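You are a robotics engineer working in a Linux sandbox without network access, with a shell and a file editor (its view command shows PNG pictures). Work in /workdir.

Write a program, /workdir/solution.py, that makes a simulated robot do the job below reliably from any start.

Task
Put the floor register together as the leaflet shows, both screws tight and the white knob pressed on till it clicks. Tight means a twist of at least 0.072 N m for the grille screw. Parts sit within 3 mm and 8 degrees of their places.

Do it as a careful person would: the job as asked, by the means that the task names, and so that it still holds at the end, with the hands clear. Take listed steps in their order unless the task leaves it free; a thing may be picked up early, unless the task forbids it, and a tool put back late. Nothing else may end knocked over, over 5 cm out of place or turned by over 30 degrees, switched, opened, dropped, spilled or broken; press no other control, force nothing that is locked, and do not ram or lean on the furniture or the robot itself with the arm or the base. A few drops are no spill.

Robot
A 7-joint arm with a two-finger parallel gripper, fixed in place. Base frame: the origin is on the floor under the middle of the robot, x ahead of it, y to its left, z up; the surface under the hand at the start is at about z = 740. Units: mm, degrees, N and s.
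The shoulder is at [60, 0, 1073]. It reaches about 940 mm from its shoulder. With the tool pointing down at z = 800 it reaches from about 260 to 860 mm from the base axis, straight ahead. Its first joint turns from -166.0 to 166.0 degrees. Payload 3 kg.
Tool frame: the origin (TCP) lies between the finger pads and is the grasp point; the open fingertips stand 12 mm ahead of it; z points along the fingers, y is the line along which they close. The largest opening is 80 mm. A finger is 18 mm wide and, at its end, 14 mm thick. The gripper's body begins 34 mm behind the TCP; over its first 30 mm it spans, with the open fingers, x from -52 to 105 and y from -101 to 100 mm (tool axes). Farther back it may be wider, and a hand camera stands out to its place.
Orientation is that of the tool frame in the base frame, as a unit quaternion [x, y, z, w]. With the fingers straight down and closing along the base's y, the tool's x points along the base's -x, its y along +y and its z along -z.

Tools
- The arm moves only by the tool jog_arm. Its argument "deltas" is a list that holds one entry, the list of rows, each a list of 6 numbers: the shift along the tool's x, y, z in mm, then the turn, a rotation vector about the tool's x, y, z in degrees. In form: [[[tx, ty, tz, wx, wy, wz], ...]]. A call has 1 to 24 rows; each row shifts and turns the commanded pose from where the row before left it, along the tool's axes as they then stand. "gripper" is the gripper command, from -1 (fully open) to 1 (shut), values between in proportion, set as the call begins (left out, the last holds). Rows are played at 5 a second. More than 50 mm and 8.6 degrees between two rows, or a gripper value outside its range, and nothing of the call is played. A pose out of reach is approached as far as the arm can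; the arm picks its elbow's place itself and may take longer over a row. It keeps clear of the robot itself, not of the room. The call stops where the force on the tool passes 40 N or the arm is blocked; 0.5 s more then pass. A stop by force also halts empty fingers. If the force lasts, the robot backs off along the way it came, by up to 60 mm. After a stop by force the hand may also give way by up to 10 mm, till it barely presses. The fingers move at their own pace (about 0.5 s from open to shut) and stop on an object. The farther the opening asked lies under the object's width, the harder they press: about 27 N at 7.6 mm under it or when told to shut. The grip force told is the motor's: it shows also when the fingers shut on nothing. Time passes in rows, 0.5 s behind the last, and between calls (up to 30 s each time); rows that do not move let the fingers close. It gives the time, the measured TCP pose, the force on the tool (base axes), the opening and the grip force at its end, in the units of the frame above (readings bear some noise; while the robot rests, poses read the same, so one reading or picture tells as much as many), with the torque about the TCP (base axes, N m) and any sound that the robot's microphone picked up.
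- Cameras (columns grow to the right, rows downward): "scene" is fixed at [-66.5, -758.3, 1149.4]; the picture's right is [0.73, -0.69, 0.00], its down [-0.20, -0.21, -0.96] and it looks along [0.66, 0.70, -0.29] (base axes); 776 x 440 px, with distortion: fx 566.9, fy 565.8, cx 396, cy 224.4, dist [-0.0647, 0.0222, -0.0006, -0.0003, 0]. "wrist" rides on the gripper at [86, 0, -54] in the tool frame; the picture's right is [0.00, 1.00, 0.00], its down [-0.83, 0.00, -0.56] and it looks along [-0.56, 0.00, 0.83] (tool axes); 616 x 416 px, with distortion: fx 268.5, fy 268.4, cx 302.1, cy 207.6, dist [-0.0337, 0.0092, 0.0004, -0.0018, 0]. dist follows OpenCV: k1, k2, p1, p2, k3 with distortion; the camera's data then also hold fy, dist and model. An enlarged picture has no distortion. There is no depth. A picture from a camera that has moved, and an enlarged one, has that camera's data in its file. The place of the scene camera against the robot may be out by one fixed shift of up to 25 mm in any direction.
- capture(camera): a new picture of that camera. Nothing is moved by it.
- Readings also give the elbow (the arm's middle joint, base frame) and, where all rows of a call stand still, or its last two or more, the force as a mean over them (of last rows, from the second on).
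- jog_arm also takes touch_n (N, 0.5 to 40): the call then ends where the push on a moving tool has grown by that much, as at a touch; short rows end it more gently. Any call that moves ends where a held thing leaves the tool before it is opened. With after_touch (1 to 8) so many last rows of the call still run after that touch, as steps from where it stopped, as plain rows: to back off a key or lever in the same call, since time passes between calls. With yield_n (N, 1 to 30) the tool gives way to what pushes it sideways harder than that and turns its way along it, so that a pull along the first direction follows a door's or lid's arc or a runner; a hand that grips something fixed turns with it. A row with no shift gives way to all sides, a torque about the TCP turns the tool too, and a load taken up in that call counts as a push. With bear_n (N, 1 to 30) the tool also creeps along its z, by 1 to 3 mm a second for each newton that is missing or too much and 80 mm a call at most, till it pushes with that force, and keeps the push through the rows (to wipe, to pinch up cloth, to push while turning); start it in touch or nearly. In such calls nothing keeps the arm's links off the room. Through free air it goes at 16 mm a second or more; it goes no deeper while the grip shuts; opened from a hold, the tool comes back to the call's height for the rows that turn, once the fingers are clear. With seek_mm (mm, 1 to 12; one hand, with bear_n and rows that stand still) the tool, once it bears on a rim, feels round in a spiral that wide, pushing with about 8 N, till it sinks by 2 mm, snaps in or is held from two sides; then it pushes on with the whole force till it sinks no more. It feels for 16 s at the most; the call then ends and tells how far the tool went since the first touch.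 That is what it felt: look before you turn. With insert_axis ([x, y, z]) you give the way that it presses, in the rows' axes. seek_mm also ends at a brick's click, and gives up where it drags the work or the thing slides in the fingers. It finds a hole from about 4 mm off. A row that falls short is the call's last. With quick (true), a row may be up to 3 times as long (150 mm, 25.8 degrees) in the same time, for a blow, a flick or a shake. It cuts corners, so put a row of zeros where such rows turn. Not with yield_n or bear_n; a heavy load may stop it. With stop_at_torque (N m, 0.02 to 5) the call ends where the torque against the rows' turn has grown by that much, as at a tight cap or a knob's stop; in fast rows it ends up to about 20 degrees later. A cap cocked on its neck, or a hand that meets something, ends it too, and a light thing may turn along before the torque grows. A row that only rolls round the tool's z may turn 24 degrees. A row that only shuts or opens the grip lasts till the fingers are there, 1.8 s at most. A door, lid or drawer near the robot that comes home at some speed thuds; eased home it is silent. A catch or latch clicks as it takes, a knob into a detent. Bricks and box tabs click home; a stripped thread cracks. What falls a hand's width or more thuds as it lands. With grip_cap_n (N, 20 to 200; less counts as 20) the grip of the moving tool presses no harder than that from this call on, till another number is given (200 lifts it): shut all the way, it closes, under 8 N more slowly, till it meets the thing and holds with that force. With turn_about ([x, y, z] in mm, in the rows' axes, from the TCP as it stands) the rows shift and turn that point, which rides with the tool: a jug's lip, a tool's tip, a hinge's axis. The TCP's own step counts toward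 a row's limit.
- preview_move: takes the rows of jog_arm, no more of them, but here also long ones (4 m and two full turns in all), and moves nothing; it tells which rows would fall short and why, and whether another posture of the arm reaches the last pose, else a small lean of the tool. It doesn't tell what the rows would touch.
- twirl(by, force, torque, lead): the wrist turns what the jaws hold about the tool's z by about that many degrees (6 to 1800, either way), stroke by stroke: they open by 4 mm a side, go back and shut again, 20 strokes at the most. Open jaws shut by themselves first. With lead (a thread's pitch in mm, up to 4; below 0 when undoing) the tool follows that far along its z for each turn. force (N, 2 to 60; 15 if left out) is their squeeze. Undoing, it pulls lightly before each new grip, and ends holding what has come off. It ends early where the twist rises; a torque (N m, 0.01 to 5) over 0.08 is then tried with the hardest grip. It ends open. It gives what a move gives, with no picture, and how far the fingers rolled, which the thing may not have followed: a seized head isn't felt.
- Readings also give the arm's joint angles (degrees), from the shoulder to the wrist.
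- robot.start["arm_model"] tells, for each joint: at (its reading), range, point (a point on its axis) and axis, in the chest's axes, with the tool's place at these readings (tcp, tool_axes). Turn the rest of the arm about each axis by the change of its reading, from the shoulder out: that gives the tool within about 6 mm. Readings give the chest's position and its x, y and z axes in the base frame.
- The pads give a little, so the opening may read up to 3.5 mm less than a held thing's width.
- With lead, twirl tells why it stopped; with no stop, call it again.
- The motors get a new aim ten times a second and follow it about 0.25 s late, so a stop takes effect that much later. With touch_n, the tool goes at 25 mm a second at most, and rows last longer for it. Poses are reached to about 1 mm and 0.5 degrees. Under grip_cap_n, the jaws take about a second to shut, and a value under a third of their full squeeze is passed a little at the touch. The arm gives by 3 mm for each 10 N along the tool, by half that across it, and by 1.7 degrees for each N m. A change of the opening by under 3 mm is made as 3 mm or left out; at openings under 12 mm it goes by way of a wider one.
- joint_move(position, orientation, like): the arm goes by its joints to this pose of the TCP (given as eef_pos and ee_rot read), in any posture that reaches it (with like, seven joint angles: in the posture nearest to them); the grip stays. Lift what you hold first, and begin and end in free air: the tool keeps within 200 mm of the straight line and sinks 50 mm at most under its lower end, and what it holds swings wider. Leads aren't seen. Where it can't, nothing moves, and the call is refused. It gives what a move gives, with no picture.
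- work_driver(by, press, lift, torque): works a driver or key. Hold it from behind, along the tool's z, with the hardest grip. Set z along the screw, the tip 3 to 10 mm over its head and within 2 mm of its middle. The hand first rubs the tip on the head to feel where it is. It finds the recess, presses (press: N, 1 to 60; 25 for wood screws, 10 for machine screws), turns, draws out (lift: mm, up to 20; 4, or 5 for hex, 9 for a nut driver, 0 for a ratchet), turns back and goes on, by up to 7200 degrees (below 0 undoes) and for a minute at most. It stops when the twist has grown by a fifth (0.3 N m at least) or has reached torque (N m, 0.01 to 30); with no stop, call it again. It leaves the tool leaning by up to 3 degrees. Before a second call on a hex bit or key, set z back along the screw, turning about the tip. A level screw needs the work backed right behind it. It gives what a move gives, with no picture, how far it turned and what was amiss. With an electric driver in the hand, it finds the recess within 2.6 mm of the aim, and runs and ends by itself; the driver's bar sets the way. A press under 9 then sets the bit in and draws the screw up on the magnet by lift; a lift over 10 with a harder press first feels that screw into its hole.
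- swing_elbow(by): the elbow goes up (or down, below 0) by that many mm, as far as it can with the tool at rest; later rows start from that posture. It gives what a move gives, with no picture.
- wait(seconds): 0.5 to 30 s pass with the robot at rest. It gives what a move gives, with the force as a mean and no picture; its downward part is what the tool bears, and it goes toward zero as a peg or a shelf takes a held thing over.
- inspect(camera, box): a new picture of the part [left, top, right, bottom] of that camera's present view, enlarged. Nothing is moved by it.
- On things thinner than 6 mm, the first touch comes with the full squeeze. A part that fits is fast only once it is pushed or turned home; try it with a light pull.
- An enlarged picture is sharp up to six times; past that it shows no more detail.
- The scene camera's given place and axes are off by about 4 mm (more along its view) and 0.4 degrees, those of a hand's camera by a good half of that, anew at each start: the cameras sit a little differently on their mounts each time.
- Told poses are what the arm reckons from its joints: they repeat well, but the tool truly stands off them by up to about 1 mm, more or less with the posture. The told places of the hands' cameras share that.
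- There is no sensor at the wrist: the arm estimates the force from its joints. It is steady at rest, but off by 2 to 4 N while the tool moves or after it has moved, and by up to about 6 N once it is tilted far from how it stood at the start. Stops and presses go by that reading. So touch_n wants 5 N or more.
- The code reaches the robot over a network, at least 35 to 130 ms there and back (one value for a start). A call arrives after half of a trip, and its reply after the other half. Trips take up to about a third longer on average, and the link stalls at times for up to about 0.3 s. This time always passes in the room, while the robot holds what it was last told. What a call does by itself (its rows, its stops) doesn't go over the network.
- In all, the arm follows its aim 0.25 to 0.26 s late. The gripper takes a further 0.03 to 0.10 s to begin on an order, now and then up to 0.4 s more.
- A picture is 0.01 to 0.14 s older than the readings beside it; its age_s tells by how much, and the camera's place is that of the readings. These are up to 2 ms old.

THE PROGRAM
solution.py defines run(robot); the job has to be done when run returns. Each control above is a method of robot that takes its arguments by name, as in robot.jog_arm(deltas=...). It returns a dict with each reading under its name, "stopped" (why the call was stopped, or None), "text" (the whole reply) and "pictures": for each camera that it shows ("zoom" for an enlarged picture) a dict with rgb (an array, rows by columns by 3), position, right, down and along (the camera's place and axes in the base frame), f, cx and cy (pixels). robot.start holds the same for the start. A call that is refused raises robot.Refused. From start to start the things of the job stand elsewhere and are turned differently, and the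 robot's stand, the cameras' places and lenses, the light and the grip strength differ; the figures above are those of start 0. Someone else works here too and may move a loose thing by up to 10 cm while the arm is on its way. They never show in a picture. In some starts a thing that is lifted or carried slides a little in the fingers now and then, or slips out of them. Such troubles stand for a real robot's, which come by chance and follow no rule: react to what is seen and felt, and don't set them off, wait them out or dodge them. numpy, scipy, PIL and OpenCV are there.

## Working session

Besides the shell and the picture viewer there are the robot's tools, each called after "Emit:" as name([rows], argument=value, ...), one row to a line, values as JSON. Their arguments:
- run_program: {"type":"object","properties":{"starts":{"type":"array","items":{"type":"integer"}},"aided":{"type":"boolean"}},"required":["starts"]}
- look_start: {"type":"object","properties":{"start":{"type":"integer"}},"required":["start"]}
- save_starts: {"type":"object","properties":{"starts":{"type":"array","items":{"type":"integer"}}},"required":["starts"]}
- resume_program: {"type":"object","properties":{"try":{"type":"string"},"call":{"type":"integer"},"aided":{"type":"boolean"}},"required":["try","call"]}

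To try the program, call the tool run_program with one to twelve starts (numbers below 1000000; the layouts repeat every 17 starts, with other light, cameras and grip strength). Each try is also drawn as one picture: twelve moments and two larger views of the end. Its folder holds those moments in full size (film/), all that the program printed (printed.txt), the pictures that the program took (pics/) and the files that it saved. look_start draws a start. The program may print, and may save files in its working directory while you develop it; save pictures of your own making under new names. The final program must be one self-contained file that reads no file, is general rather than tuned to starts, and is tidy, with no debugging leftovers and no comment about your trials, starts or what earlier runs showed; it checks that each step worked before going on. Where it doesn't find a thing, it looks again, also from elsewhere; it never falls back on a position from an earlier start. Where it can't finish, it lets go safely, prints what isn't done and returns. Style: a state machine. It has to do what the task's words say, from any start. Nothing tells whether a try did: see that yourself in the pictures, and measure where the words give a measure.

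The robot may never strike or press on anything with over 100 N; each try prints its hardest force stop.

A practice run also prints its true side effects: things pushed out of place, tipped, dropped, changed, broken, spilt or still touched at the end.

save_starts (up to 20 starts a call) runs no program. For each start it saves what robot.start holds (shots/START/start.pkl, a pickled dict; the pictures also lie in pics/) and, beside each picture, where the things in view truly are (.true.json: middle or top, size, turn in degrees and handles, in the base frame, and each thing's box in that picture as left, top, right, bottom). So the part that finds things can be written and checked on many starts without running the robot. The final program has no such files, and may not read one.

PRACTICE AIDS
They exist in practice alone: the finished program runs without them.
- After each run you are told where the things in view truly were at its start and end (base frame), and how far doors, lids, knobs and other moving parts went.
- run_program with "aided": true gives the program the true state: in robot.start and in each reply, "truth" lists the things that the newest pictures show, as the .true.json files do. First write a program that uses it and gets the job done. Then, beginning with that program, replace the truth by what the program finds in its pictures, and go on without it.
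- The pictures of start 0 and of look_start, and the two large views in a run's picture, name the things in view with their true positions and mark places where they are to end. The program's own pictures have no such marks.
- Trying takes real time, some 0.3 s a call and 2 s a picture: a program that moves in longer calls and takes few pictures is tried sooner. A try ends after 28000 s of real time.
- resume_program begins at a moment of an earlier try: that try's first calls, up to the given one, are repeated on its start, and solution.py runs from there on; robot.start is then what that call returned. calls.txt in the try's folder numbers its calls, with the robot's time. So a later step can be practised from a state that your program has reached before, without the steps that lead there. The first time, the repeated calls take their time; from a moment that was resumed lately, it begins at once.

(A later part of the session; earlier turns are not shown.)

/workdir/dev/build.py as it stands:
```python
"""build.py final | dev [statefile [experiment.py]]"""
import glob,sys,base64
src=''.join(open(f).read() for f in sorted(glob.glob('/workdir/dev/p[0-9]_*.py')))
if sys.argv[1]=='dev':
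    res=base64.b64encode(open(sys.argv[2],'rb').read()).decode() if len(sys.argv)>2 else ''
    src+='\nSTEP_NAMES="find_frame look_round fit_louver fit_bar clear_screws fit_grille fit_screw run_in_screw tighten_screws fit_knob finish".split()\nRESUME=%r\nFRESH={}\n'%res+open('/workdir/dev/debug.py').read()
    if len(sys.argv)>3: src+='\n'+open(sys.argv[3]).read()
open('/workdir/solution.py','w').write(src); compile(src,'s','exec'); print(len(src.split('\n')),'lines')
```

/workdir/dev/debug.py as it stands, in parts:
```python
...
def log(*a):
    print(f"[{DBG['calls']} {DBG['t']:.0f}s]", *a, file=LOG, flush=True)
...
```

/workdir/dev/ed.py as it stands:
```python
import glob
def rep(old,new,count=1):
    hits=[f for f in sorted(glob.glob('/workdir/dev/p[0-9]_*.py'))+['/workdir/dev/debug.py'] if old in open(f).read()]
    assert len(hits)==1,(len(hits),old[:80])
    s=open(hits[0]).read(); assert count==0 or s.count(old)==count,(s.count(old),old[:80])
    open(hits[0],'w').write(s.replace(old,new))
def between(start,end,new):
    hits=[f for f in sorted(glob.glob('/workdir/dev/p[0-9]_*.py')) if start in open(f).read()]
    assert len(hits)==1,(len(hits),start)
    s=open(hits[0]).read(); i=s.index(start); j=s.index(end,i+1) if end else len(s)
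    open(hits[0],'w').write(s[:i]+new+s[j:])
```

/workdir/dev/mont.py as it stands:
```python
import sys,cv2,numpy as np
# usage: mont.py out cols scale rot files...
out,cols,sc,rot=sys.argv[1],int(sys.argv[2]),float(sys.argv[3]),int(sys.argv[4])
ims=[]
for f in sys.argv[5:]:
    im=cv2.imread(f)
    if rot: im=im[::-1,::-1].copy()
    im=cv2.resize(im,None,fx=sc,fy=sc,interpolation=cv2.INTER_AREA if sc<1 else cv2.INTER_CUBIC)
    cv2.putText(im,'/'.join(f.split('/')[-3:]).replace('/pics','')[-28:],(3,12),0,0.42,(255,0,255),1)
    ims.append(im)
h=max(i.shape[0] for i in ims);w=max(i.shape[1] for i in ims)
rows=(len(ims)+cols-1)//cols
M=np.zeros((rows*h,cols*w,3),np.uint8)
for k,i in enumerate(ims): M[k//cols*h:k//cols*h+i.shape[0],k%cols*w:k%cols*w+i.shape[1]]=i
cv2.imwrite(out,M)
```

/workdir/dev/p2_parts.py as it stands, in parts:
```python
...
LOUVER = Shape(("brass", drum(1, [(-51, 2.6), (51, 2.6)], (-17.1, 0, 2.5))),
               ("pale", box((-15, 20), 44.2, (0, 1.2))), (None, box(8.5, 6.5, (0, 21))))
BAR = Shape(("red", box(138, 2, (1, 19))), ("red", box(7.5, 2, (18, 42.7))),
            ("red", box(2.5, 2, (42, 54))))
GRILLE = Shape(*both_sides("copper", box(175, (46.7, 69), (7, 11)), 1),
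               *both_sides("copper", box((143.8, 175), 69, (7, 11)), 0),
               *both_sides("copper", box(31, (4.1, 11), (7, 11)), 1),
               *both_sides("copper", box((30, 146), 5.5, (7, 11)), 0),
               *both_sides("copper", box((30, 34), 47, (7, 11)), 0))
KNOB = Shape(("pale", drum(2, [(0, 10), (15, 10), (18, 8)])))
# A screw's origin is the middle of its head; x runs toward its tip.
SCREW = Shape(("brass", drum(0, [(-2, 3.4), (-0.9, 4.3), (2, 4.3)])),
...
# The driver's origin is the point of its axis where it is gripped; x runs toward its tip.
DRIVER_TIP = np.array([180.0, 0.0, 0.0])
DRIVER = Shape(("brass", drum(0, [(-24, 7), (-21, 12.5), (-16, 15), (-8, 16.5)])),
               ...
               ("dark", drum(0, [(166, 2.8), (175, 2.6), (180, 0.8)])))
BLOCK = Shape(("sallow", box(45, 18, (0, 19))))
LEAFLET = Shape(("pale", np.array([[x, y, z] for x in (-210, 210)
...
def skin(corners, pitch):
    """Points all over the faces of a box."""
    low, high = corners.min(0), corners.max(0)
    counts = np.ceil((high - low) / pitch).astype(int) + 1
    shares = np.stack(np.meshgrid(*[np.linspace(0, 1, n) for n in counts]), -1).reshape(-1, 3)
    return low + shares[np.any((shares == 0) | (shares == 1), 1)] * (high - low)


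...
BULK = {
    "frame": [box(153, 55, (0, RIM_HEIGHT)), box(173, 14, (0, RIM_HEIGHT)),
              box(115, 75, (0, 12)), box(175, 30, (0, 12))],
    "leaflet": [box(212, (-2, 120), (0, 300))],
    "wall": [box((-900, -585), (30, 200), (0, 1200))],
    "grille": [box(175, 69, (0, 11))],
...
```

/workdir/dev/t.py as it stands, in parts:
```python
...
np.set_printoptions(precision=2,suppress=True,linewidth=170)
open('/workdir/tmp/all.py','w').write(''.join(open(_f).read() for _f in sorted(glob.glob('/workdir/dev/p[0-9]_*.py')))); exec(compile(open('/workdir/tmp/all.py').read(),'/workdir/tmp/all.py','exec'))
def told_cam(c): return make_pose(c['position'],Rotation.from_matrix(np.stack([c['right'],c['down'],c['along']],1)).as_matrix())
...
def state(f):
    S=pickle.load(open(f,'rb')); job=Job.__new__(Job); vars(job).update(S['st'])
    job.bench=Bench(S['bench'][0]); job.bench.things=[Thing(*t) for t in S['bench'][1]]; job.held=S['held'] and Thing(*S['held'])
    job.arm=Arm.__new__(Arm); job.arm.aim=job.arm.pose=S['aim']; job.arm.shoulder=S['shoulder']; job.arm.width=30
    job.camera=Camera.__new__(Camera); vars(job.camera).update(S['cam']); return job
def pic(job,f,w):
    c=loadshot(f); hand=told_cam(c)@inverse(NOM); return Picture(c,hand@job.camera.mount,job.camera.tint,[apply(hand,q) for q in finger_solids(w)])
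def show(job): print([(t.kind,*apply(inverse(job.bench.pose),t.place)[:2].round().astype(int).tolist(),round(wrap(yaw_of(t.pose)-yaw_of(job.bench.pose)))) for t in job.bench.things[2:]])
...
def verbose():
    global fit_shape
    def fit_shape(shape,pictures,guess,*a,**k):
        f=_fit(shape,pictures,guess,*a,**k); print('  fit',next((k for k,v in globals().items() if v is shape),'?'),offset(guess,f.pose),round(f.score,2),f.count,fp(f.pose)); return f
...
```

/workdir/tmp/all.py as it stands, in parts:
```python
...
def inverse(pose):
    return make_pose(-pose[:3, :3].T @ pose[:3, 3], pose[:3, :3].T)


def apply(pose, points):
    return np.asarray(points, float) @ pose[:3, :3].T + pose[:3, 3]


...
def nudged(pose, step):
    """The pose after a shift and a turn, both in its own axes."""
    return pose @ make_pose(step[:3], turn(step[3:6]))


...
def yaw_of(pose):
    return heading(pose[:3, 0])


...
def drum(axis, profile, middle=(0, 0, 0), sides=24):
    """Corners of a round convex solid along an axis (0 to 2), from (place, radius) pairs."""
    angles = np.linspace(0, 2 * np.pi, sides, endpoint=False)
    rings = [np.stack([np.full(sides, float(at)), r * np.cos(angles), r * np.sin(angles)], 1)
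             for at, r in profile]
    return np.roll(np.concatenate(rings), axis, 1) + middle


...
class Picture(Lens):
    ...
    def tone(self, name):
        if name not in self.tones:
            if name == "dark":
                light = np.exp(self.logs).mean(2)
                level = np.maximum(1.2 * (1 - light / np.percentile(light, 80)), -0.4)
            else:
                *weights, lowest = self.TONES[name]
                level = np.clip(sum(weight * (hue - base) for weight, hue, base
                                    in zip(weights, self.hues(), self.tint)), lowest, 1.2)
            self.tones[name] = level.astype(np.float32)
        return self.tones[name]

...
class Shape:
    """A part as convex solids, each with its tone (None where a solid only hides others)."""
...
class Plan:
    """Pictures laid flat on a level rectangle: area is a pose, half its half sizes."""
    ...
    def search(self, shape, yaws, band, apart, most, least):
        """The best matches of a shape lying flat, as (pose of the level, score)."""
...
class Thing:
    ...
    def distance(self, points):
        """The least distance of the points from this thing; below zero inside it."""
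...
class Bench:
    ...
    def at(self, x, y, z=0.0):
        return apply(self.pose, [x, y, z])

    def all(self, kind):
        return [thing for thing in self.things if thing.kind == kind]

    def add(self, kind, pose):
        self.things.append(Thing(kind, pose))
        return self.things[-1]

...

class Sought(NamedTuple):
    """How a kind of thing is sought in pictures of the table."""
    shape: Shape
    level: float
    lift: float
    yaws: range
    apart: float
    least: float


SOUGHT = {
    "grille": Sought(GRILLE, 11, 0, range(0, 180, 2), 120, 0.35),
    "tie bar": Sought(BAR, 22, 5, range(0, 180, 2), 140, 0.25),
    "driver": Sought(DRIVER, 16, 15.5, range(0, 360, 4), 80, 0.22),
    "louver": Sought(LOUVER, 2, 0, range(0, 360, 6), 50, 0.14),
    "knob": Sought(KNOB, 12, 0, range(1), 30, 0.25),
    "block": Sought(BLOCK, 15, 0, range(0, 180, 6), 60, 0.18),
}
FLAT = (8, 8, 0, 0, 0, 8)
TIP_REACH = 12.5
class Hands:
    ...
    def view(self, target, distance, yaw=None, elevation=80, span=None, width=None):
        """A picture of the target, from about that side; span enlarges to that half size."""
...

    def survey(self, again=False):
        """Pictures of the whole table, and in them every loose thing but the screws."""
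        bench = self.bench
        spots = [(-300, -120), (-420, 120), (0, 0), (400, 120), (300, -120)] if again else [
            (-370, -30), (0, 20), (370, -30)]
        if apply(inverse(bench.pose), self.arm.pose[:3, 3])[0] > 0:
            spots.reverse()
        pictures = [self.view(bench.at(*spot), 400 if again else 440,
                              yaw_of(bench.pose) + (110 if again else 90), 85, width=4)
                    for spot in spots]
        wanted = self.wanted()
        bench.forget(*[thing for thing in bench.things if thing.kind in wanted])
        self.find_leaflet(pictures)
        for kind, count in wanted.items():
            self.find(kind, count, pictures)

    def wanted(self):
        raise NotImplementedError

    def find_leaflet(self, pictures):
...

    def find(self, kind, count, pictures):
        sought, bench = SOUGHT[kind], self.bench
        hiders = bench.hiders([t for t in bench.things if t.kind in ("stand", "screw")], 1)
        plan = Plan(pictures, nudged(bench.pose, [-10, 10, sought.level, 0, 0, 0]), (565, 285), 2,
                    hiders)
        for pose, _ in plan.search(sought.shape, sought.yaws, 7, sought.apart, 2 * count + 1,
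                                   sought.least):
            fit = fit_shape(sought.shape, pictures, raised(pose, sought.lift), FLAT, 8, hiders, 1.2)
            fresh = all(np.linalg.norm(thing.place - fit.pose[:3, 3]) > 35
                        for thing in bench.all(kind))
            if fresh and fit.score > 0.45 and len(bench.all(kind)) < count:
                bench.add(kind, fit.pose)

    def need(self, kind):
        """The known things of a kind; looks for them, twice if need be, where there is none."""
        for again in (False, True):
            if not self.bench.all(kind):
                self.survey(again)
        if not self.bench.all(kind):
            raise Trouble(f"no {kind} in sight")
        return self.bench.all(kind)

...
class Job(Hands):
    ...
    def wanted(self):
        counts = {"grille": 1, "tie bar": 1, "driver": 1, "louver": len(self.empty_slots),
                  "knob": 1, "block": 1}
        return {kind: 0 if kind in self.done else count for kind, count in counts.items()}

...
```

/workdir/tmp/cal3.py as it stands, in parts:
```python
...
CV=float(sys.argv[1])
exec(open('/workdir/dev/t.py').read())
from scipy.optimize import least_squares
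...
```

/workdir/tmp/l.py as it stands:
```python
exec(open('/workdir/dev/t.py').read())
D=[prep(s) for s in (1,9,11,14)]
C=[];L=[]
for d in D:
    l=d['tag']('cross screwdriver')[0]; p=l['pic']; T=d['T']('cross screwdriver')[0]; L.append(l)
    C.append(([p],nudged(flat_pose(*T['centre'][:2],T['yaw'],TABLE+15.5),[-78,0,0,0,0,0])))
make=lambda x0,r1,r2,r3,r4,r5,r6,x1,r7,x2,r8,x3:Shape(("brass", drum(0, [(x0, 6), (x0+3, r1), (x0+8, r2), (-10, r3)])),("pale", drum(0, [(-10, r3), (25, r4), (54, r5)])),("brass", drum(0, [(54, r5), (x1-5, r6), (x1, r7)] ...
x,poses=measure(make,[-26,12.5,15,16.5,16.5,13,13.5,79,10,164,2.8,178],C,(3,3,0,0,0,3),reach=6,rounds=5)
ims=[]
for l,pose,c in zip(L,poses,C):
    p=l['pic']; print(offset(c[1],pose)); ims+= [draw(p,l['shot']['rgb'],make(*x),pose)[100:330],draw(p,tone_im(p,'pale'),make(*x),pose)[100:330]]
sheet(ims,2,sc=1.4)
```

View /workdir/tmp/a.png

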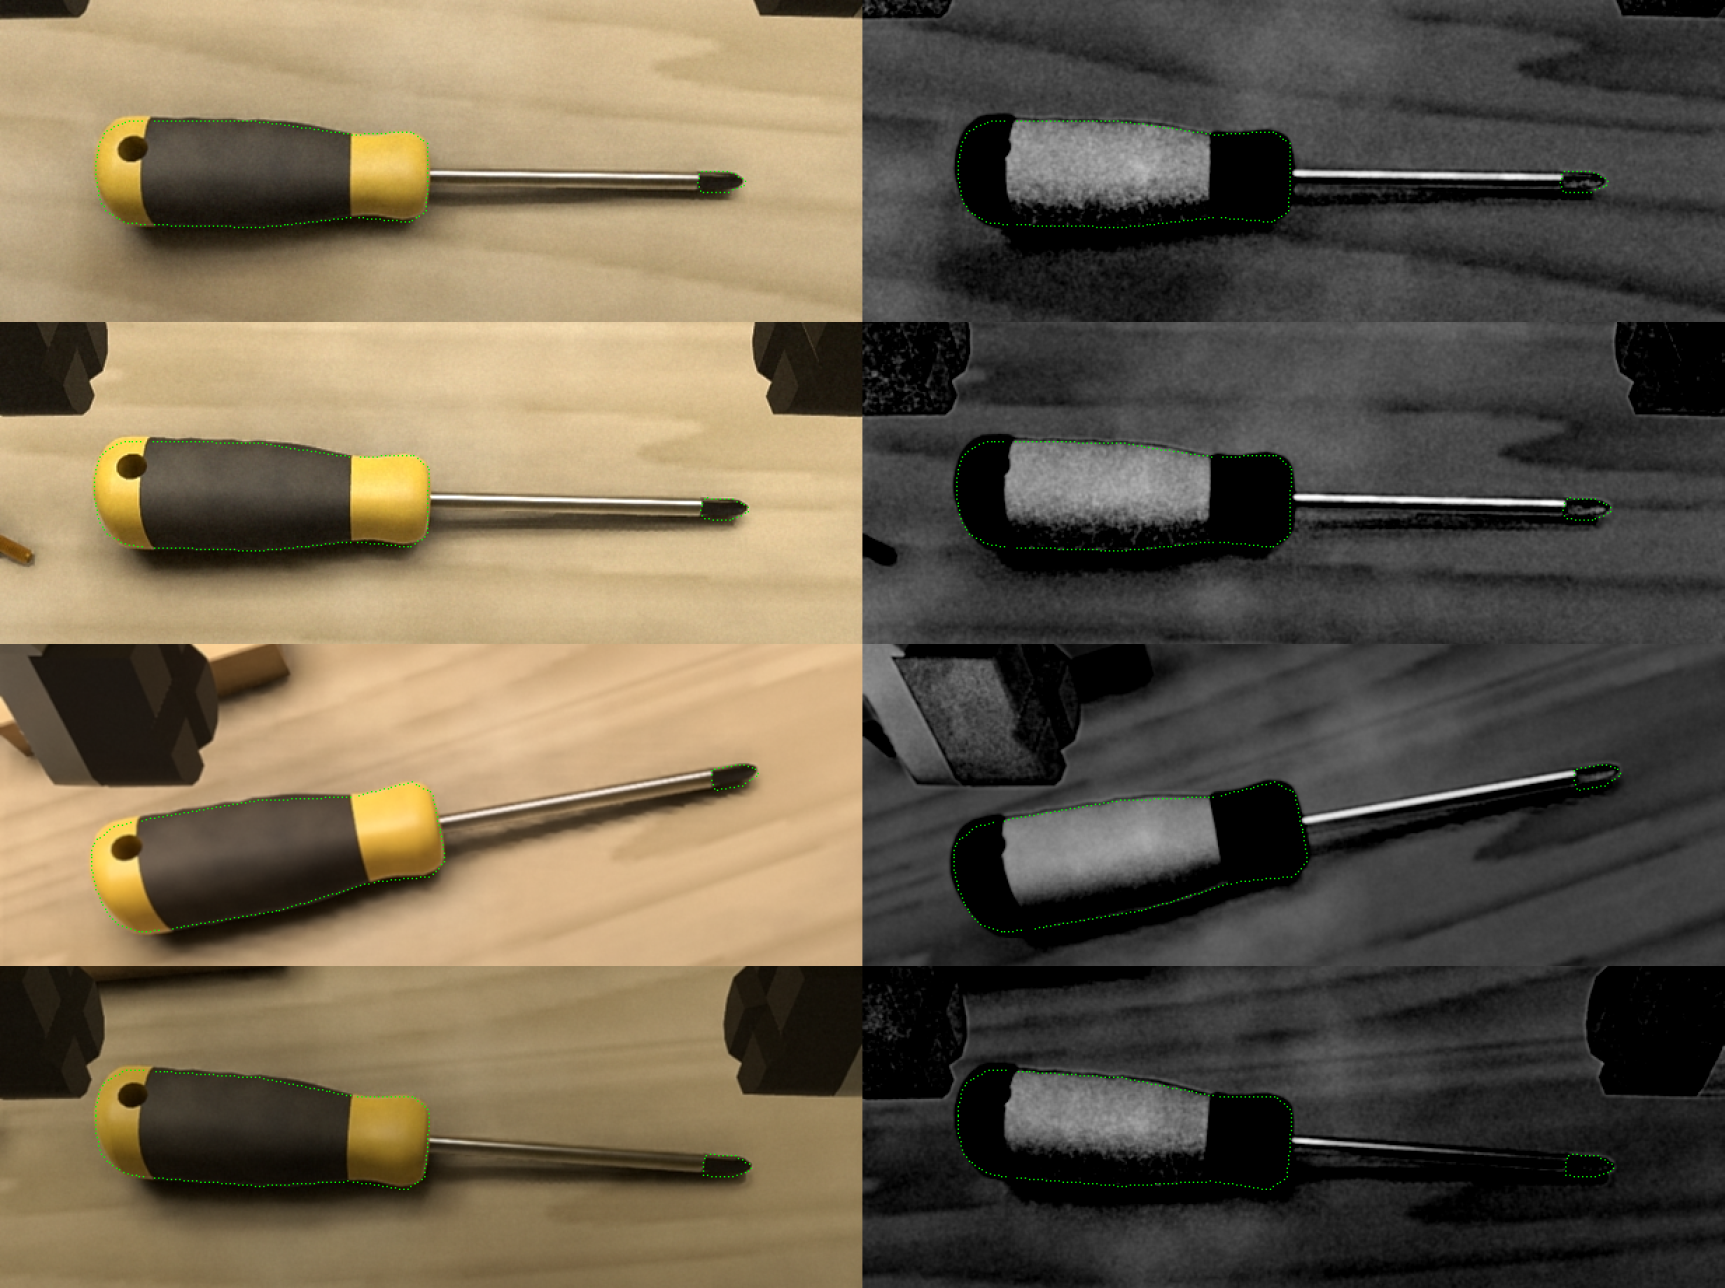

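```bash
cd /workdir && sed -i 's/\[-78,0,0,0,0,0\]/[-78,0,0.7,0,1.8,0]/; s/("pale", drum(0, \[(-10, r3)/("dark", drum(0, [(-10, r3)/' tmp/l.py && python3 tmp/l.py
```

```text
0 [-26.17  12.38  16.43  16.34  16.5   12.77  13.15  78.36  10.27 163.38   2.72 177.17] [0.38, 0.38, 0.36, 0.42]
1 [-26.33  12.31  16.46  16.39  16.54  12.59  13.01  77.36  10.47 162.78   2.63 176.84] [0.48, 0.47, 0.47, 0.5]
2 [-26.3   12.29  16.48  16.37  16.54  12.49  12.92  76.51  10.1  162.63   2.61 176.71] [0.51, 0.52, 0.48, 0.5]
3 [-26.31  12.27  16.48  16.35  16.53  12.42  12.93  75.96   9.76 162.59   2.59 176.63] [0.54, 0.57, 0.54, 0.56]
4 [-26.4   12.26  16.49  16.34  16.52  12.33  13.04  75.34   9.91 162.47   2.58 176.47] [0.58, 0.58, 0.54, 0.55]
[ 1.57 -0.53  0.    0.    0.   -0.77]
[ 1.61 -0.65 -0.    0.   -0.   -1.  ]
[ 1.82 -1.22  0.    0.    0.   -1.05]
[ 1.84  0.35  0.    0.    0.   -0.85]
```

```bash
cd /workdir && cat > tmp/e.py <<'E'
import sys; sys.path.insert(0,'/workdir/dev')
from ed import *
between('DRIVER_TIP = ','BLOCK = Shape(','''DRIVER_TIP = np.array([178.5, 0.0, 0.0])
DRIVER = Shape(("brass", drum(0, [(-25, 6), (-22, 12.3), (-17, 16), (-9, 16.4)])),
               ("dark", drum(0, [(-9, 16.4), (27, 16.5), (55, 12.4)])),
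               ("brass", drum(0, [(55, 12.4), (72, 13.2), (77.5, 10)])),
               ("steel", drum(0, [(78, 2.7), (173.5, 2.7), (178.5, 0.8)])))
''')
rep('''            if name == "dark":''','''            if name in ("dark", "steel"):''')
between('''    def survey(self, again=False):''','''    def wanted(self):''','''    def survey(self, again=False):
        """Pictures of the whole table, and in them the loose things that are not known yet."""
        bench = self.bench
        spots = [(-300, -120), (-420, 120), (0, 0), (400, 120), (300, -120)] if again else [
            (-370, -30), (0, 20), (370, -30)]
        if apply(inverse(bench.pose), self.arm.pose[:3, 3])[0] > 0:
            spots.reverse()
        pictures = [self.view(bench.at(*spot), 400 if again else 440,
                              yaw_of(bench.pose) + (110 if again else 90), 85, width=4)
                    for spot in spots]
        self.find_leaflet(pictures)
        for kind, count in self.wanted().items():
            if len(bench.all(kind)) < count:
                self.find(kind, count, pictures)

''')
between('''    def find(self, kind, count, pictures):''','''    def need(''','''    def find(self, kind, count, pictures):
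        sought, bench = SOUGHT[kind], self.bench
        hiders = bench.hiders([t for t in bench.things if t.kind in ("stand", "screw")], 1)
        plan = Plan(pictures, nudged(bench.pose, [-10, 10, sought.level, 0, 0, 0]), (565, 285), 2,
                    hiders)
        matches = plan.search(sought.shape, sought.yaws, 7, sought.apart, 2 * count + 1, sought.least)
        fits = [fit_shape(sought.shape, pictures, nudged(pose, sought.lie), FLAT, 8, hiders, 1.2)
                for pose, _ in matches]
        for fit in sorted(fits, key=lambda fit: -fit.score):
            body = apply(fit.pose, skin(BULK[kind][0], 8))
            fresh = all(thing.distance(body) > 0 for thing in bench.all(kind))
            if fresh and fit.score > 0.45 and len(bench.all(kind)) < count:
                bench.add(kind, fit.pose)

''')
between('class Sought(','FLAT = ','''class Sought(NamedTuple):
    """How a kind of thing is sought: at which level it shows, and how it lies on the table."""
    shape: Shape
    level: float
    yaws: range
    apart: tuple
    least: float
    lie: tuple = (0,) * 6


SOUGHT = {
    "grille": Sought(GRILLE, 11, range(0, 180, 2), (250, 100), 0.35),
    "tie bar": Sought(BAR, 22, range(0, 180, 2), (250, 30), 0.25, (0, 0, 5, 0, 0, 0)),
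    "driver": Sought(DRIVER, 16, range(0, 360, 3), (40, 40), 0.12, (0, 0, 16.2, 0, 1.8, 0)),
    "louver": Sought(LOUVER, 2, range(0, 360, 6), (30, 70), 0.14),
    "knob": Sought(KNOB, 12, range(1), (30, 30), 0.25),
    "block": Sought(BLOCK, 15, range(0, 180, 6), (70, 40), 0.18),
}
''')
E
python3 tmp/e.py; cat > tmp/l.py <<'E'
exec(open('/workdir/dev/t.py').read())
verbose()
for sl in (slice(-8,-5),slice(-5,None)):
    job=state('runs/022_start1/state10.pkl'); P=[pic(job,f,4) for f in sorted(glob.glob('runs/022_start1/pics/*wrist.png'))[sl]]
    job.find_leaflet(P)
    for kind,count in job.wanted().items(): job.find(kind,count,P)
    show(job)
E
python3 tmp/l.py | grep -v LEAFLET
```

```text
  fit GRILLE [ 1.16 -0.85  0.    0.    0.    0.32] 0.81 1386 [356.57  73.3  740.   -87.67]
  fit BAR [-1.41 -0.89  0.    0.    0.    0.86] 0.85 221 [ 566.31 -330.9   745.     88.87]
  fit DRIVER [ 1.55 -0.26  0.   -0.    0.   -0.57] 0.81 183 [ 323.34 -213.08  756.15  -84.56]
  fit DRIVER [-1.18  8.53  0.   -0.   -0.   -2.92] 0.14 188 [ 322.89 -344.25  756.24   84.09]
  fit LOUVER [0.78 1.4  0.   0.   0.   3.62] 0.95 95 [390.46 535.59 740.   -14.37]
  fit LOUVER [0.21 2.05 0.   0.   0.   0.94] 0.85 116 [403.36 432.29 740.   -89.05]
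  fit LOUVER [0.24 0.18 0.   0.   0.   0.01] 0.9 103 [563.57 536.44 740.   -53.98]
  fit LOUVER [-0.11  2.15  0.    0.    0.   -2.31] 0.79 116 [401.49 294.61 740.   -92.3 ]
  fit LOUVER [ 0.8   1.4   0.    0.    0.   -0.96] 0.74 117 [406.72 361.7  740.   -90.94]
  fit LOUVER [ 2.41 -5.23  0.    0.    0.    5.5 ] 0.84 115 [525.48 323.98 740.   179.51]
  fit LOUVER [ 1.58 -1.26  0.    0.    0.    1.32] 0.75 100 [ 639.62  315.65  740.   -172.67]
  fit LOUVER [-4.31  1.39  0.    0.    0.   -0.24] 0.47 92 [544.69 564.23 740.   125.77]
  fit KNOB [-2.95 -3.16  0.    0.    0.   -0.29] 0.5 18 [ 724.3  -286.48  740.    -90.28]
  fit BLOCK [ 0.43  2.8   0.    0.    0.   -0.04] 0.52 113 [ 492.24 -239.91  740.    -90.03]
  fit BLOCK [-1.86 -5.8   0.    0.    0.    6.03] 0.05 56 [ 547.05 -399.92  740.     90.04]
  fit BLOCK [ 7.44  2.73  0.    0.    0.   -2.4 ] 0.06 67 [ 546.18 -260.9   740.    -92.39]
[('leaflet', 7, 158, -1), ('grille', -22, -188, 2), ('tie bar', 382, 22, 179), ('driver', 265, -221, 5), ('louver', -484, -154, 76), ('louver', -485, 19, 36), ('louver', -381, -141, 1), ('louver', -272, -19, -91), ('louver', -243, -143, -2), ('louver', -264, 95, -83), ('louver', -310, -138, -1), ('knob', 338, 180, 0), ('block', 291, -52, 0)]
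  fit GRILLE [-0.6  -1.38  0.    0.    0.    0.28] 0.78 1735 [355.98  73.05 740.   -87.71]
  fit BAR [ 1.81 -0.74  0.    0.    0.    0.84] 0.83 328 [ 566.27 -327.68  745.     88.85]
  fit DRIVER [ 1.83  9.9   0.   -0.    0.   -3.91] 0.65 118 [ 323.51 -213.77  756.14  -84.9 ]
  fit DRIVER [-1.25 -3.3  -0.    0.    0.   -0.95] 0.25 191 [644.52 623.86 756.24 179.06]
  fit LOUVER [-0.29 -3.39  0.    0.    0.   -2.29] 0.94 131 [390.3  535.25 740.   -14.27]
  fit LOUVER [ 0.79  1.23  0.    0.    0.   -1.09] 0.87 152 [406.55 361.71 740.   -91.08]
  fit LOUVER [0.52 1.45 0.   0.   0.   0.77] 0.9 167 [402.76 431.98 740.   -89.22]
  fit LOUVER [-0.12  2.18  0.    0.    0.   -2.47] 0.87 135 [401.51 294.63 740.   -92.46]
  fit LOUVER [ 0.68 -0.61  0.    0.    0.   -0.19] 0.88 150 [563.19 535.63 740.   -54.18]
  fit LOUVER [ 0.48  0.29  0.    0.    0.   -0.71] 0.84 203 [524.85 324.24 740.   179.3 ]
  fit LOUVER [ 1.53 -3.27  0.    0.    0.    1.25] 0.75 148 [ 639.47  315.64  740.   -172.74]
  fit LOUVER [-4.13 -6.48  0.    0.    0.   -0.26] 0.44 147 [542.95 563.   740.   125.75]
  fit LOUVER [-0.9  -5.57  0.    0.    0.   -0.93] 0.23 126 [375.83 457.05 740.    -6.92]
  fit KNOB [ 1.35 -3.1   0.    0.    0.    0.25] 0.35 37 [ 724.36 -286.78  740.    -89.74]
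  fit BLOCK [-0.9   3.79  0.    0.    0.    0.01] 0.62 194 [ 491.24 -238.58  740.    -89.98]
  fit BLOCK [-1.44 -0.71  0.    0.    0.    2.94] 0.03 103 [ 588.76 -318.02  740.    -87.05]
  fit BLOCK [-5.5  -5.09  0.    0.    0.    0.65] 0.16 83 [307.77 603.39 740.     0.66]
[('leaflet', 7, 158, -1), ('grille', -22, -188, 2), ('tie bar', 379, 22, 179), ('driver', 265, -221, 5), ('louver', -484, -154, 76), ('louver', -380, -142, 1), ('louver', -484, 19, 36), ('louver', -243, -143, -2), ('louver', -310, -138, -1), ('louver', -273, -19, -91), ('louver', -264, 95, -83), ('block', 290, -53, 0)]
```

```bash
cd /workdir && cat > tmp/e.py <<'E'
import sys; sys.path.insert(0,'/workdir/dev')
from ed import *
rep('''KNOB = Shape(("pale", drum(2, [(0, 10), (15, 10), (18, 8)])))
''','''KNOB = Shape(("pale", drum(2, [(15.5, 9.3), (18, 8.3)])))
KNOB_TOP = Shape(("bright", drum(2, [(17.9, 8), (18, 8)])))
''')
rep('''            if name in ("dark", "steel"):
                light = np.exp(self.logs).mean(2)
                level = np.maximum(1.2 * (1 - light / np.percentile(light, 80)), -0.4)
''','''            if name in ("dark", "steel", "bright"):
                light = np.exp(self.logs).mean(2)
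                level = (1 - light / np.percentile(light, 80)) * (-2.5 if name == "bright" else 1.2)
                level = np.clip(level, -0.4, 1.2)
''')
E
python3 tmp/e.py; python3 tmp/l.py | grep KNOB; python3 dev/build.py dev
cat > dev/lg.sh <<'E'
#!/bin/bash
# lg.sh run [pattern]
d=$(ls -d /workdir/runs/$(printf %03d $1)_* | head -1)
grep -v "find d\|find_leaflet d" $d/log.txt | cut -c1-${W:-200} | sed 's/  */ /g; s/\[ /[/g' | grep "${2:-.}"
E
chmod +x dev/lg.sh
```

```text
  fit KNOB [-3.09 -3.09  0.    0.    0.   -0.48] 1.0 12 [ 724.37 -286.34  740.    -90.47]
  fit KNOB [-0.05 -2.28  0.    0.    0.    1.3 ] 0.96 26 [ 725.17 -287.38  740.    -88.69]
1260 lines
```

Emit:
run_program(starts=[1])

```text
start 1: the program ran to its end; ended at 149 s after 95 calls; force stops 0; side effects: none; picture: runs/023_start1/film.png
truly, at the start (base frame, mm): louver middle [400.0, 294.0, 750.0], turned -92.0 degrees; louver middle [406.0, 361.0, 750.0], turned -91.0 degrees; louver middle [402.0, 431.0, 750.0], turned -89.0 degrees; louver middle [390.0, 535.0, 750.0], turned -15.0 degrees; louver middle [563.0, 535.0, 750.0], turned -54.0 degrees; louver middle [639.0, 315.0, 750.0], turned -173.0 degrees; louver middle [524.0, 323.0, 750.0], turned 179.0 degrees; tie bar middle [565.0, -329.0, 772.0], turned -91.0 degrees; floor grille middle [354.0, 72.0, 745.0], turned -88.0 degrees; grille screw middle [464.0, -22.0, 743.0], turned -169.0 degrees; grille screw middle [616.0, -395.0, 743.0], turned -72.0 degrees; slide knob middle [724.0, -288.0, 749.0], turned 21.0 degrees; register frame middle [545.0, 50.0, 768.0], turned -90.0 degrees
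truly, at the end (base frame, mm): louver middle [400.0, 294.0, 750.0], turned -92.0 degrees; louver middle [406.0, 361.0, 750.0], turned -91.0 degrees; louver middle [400.0, 422.0, 750.0], turned -92.0 degrees; louver middle [546.0, 176.0, 762.0], turned -90.0 degrees; louver middle [639.0, 315.0, 750.0], turned -173.0 degrees; louver middle [524.0, 323.0, 750.0], turned 179.0 degrees; tie bar middle [565.0, -329.0, 772.0], turned -91.0 degrees; floor grille middle [354.0, 72.0, 745.0], turned -88.0 degrees; grille screw middle [464.0, -22.0, 743.0], turned -169.0 degrees; grille screw middle [616.0, -395.0, 743.0], turned -72.0 degrees; slide knob middle [724.0, -288.0, 749.0], turned 21.0 degrees; register frame middle [545.0, 50.0, 768.0], turned -90.0 degrees
n run
    job.work(job.find_frame)
    ~~~~~~~~^^^^^^^^^^^^^^^^
  File "solution.py", line 1145, in work
    step = step()
  File "solution.py", line 1228, in step
    try: return f(job)
                ~^^^^^
  File "solution.py", line 1055, in fit_louver
    self.seat_louver(slot)
    ~~~~~~~~~~~~~~~~^^^^^^
  File "solution.py", line 1066, in seat_louver
    self.travel(self.hand_for(self.in_frame(slot, RIM_HEIGHT + 25)))
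    ~~~~~~~~~~~^^^^^^^^^^^^^^^^^^^^^^^^^^^^^^^^^^^^^^^^^^^^^^^^^^^^^
  File "solution.py", line 793, in travel
    arm.go(*best, goal, step=40 if self.held is None else 28, **options)
    ~~~~~~^^^^^^^^^^^^^^^^^^^^^^^^^^^^^^^^^^^^^^^^^^^^^^^^^^^^^^^^^^^^^^
  File "solution.py", line 569, in go
    raise Trouble(f"the arm stopped: {stopped}")
<run_path>.Trouble: the arm stopped: stopped in row 4: the held thing left the tool; the commanded pose is now the measured one

calls 95 pics 19 sim 149s real 110s cpu 11s
```

```bash
cd /workdir && dev/lg.sh 23 | head -60; python3 dev/mont.py tmp/a.png 3 1 0 runs/023_start1/fit*LOUVER.jpg runs/023_start1/fit0[1-9]*FRAME.jpg
```

```text
[0 0s] STEP find_frame
[4 5s] fit#1 FRAME find_frame d [0.02 -1.25 0. 0. 0. 0.07] score 0.92 n 102 at [544.25 51.02 740. ] 90.1
[7 8s] fit#2 ? calibrate d [-0.39 1.28 -1.39 0. 0. -0.12] score 0.79 n 113 at [-0.39 1.28 -1.39] -0.1
[10 11s] fit#3 FRAME measure_frame d [-0.42 0.14 0. 0. 0. -0.06] score 0.75 n 442 at [544.38 51.44 740. ] -90.0
[10 11s] STEP look_round
[19 24s] SURVEY False [('leaflet', 7, 156, -1), ('grille', -22, -189, 2), ('tie bar', 381, 20, 179), ('driver', 264, -223, 6), ('louver', -486, -156, 75), ('louver', -486, 17, 36), ('louver', -382, -1
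[34 51s] SURVEY True [('grille', -22, -189, 2), ('tie bar', 381, 20, 179), ('driver', 264, -223, 6), ('louver', -486, -156, 75), ('louver', -486, 17, 36), ('louver', -382, -143, 1), ('louver', -244, -
[34 51s] STEP fit_louver
[38 61s] fit#35 LOUVER refit d [0.32 -1.84 0. 0. 0. 0.82] score 0.75 n 306 at [388.67 535.24 740. ] -13.7
[40 65s] feel [-0. -0. -62.] False h 20.1 aim [1.02 1.95 -0.9 ] F [-1.9, -0.7, 0.8]
[42 67s] settle 2 miss [0.11 -0.09 0. -0.14 -0.21 0.03] aim [0.97 2. -1. ] j [56. 42. 2. 107. -3. 31. 74.]
[43 69s] grip 0 -> 11.6 31.0
[49 80s] fit#36 LOUVER check_hold d [-4.96 -1.33 0.6 -0.16 1.94 -0.31] score 0.57 n 250 at [542.52 -71.54 802.92] -90.6
[49 80s] held louver [4.67 -1.33 17.28] x [-57.26 -0.32 2.15] y [-0.31 57.3 0.16]
[49 80s] fit#37 FRAME refit_frame d [-0. 1.26 0. 0. 0. -0.01] score 1.00 n 43 at [545.64 51.44 740. ] -90.0
[52 83s] settle 3 miss [-0.69 0.12 -0.32 -0.07 -0.29 0.18] aim [2.12 1.49 -1.22] j [17. 21. -23. 138. 16. 23. 70.]
[53 84s] jog_arm {'touch_n': 10} -> stopped in row 2: the force on the tool changed by as much as was asked; the commanded pose now lies on the row's line, as far along as the tool got [546.8 -77
[53 84s] feel [-0. -0. -41.] True h 76.1 aim [0. 0. 0.] F [-5.0, -0.9, 1.5]
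[56 86s] fit#38 LOUVER check_hold d [4.48 1.47 -3.77 0.12 -2.99 0.43] score 0.59 n 226 at [546.99 -78.94 798.69] -89.3
[56 86s] held louver [0.34 0.11 21.22] x [-57.29 0.11 -0.84] y [0.11 57.3 0.03]
[56 86s] fit#39 FRAME refit_frame d [0. 1.38 0. 0. 0. 0.04] score 1.00 n 43 at [545.77 51.44 740. ] -90.0
[58 89s] settle 2 miss [-0.31 -0.37 0.08 0.05 -0.22 -0.25] aim [-0.31 -1.03 -0.43] j [14. 20. -21. 138. 19. 25. 67.]
[59 92s] feel [-0. -0. -41.] False h 39.7 aim [-0.02 -1.13 -0.02] F [0.9, -0.5, 1.1]
[60 94s] jog_arm {'touch_n': 8.0} -> stopped in row 6: the force on the tool changed by as much as was asked; the commanded pose now lies on the row's line, as far along as the tool got [545.7 -7
[60 94s] feel [-0. -0. -9.] True h 33.4 aim [0. 0. 0.] F [-0.3, -0.4, 1.3]
[61 96s] grip 26 -> 26.4 0.2
[65 100s] fit#40 LOUVER seat_louver d [0.9 0.55 0. 0. 0. -0.12] score 0.89 n 324 at [546.4 -75.46 752. ] -90.1
[65 100s] STEP fit_louver
[69 108s] fit#41 LOUVER refit d [2.2 -0.62 0. 0. 0. -0.36] score 0.83 n 309 at [562.26 534.82 740. ] -54.3
[71 113s] feel [-0. -0. -62.] False h 21.1 aim [-0.17 -0.32 0.1 ] F [0.2, -1.9, 0.2]
[72 114s] settle 1 miss [-0.23 -0.24 -0.5 -0.2 0.1 0.32] aim [-0.23 -0.24 -0.5 ] j [31. 60. 22. 75. -25. 48. -67.]
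[73 115s] grip 0 -> 11.4 30.6
[78 123s] fit#42 LOUVER check_hold d [-0.28 -0.09 -0.46 -0.03 0.78 -0.03] score 0.93 n 238 at [544.74 177.65 801.94] -90.0
[78 123s] held louver [-0.48 0.09 17.96] x [57.3 0.03 0.68] y [0.03 -57.3 0.03]
[78 123s] fit#43 FRAME refit_frame d [0. 0.8 0. 0. 0. -0.04] score 0.63 n 46 at [545.18 51.44 740. ] -90.0
[79 125s] settle 1 miss [-0.07 0.26 -0.57 -0.14 0.03 0. ] aim [-0.07 0.26 -0.57] j [2. 23. 17. 133. -16. 26. -58.]
[80 128s] feel [-0. -0. -41.] False h 35.6 aim [-0.87 0.26 -0.38] F [-0.7, -1.6, 0.8]
[81 130s] jog_arm {'touch_n': 8.0} -> stopped in row 6: the force on the tool changed by as much as was asked; the commanded pose now lies on the row's line, as far along as the tool got [545.8 1
[81 130s] feel [-0. -0. -9.] True h 29.7 aim [0. 0. 0.] F [-0.1, -1.6, 1.4]
[82 131s] grip 26 -> 25.5 0.1
[86 135s] fit#44 LOUVER seat_louver d [1.2 0.24 0. 0. 0. 0.12] score 0.88 n 323 at [545.5 176.23 752. ] -89.9
[86 135s] STEP fit_louver
[89 140s] fit#45 LOUVER refit d [1.81 -0.68 0. 0. 0. -0.26] score 0.87 n 308 at [400.98 431.11 740. ] -89.2
[91 144s] feel [-0. -0. -62.] False h 21.3 aim [0.01 -0.78 0.3 ] F [-1.3, -2.2, 2.4]
[92 145s] settle 1 miss [-0.09 -0.79 0.1 0. -0.16 0.32] aim [-0.09 -0.79 0.1 ] j [32. 35. 17. 124. -25. 24. -22.]
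[93 147s] grip 0 -> 11.6 31.1
[95 149s] jog_arm {} -> stopped in row 4: the held thing left the tool; the commanded pose is now the measured one [405.1 422.1 849.7] F [-0.2 -0.3 -0.5] w 0.0 
[95 149s] TROUBLE fit_louver the arm stopped: stopped in row 4: the held thing left the tool; the commanded pose is now the measured one
[95 149s] Traceback (most recent call last):
 File "solution.py", line 1249, in run
 else: _run(robot)
 ~~~~^^^^^^^
 File "solution.py", line 1150, in run
 job.work(job.find_frame)
 ~~~~~~~~^^^^^^^^^^^^^^^^
 File "solution.py", line 1145, in work
 step = step()
 File "solution.py", line 1228, in step
 try: return f(job)
 ~^^^^^
```

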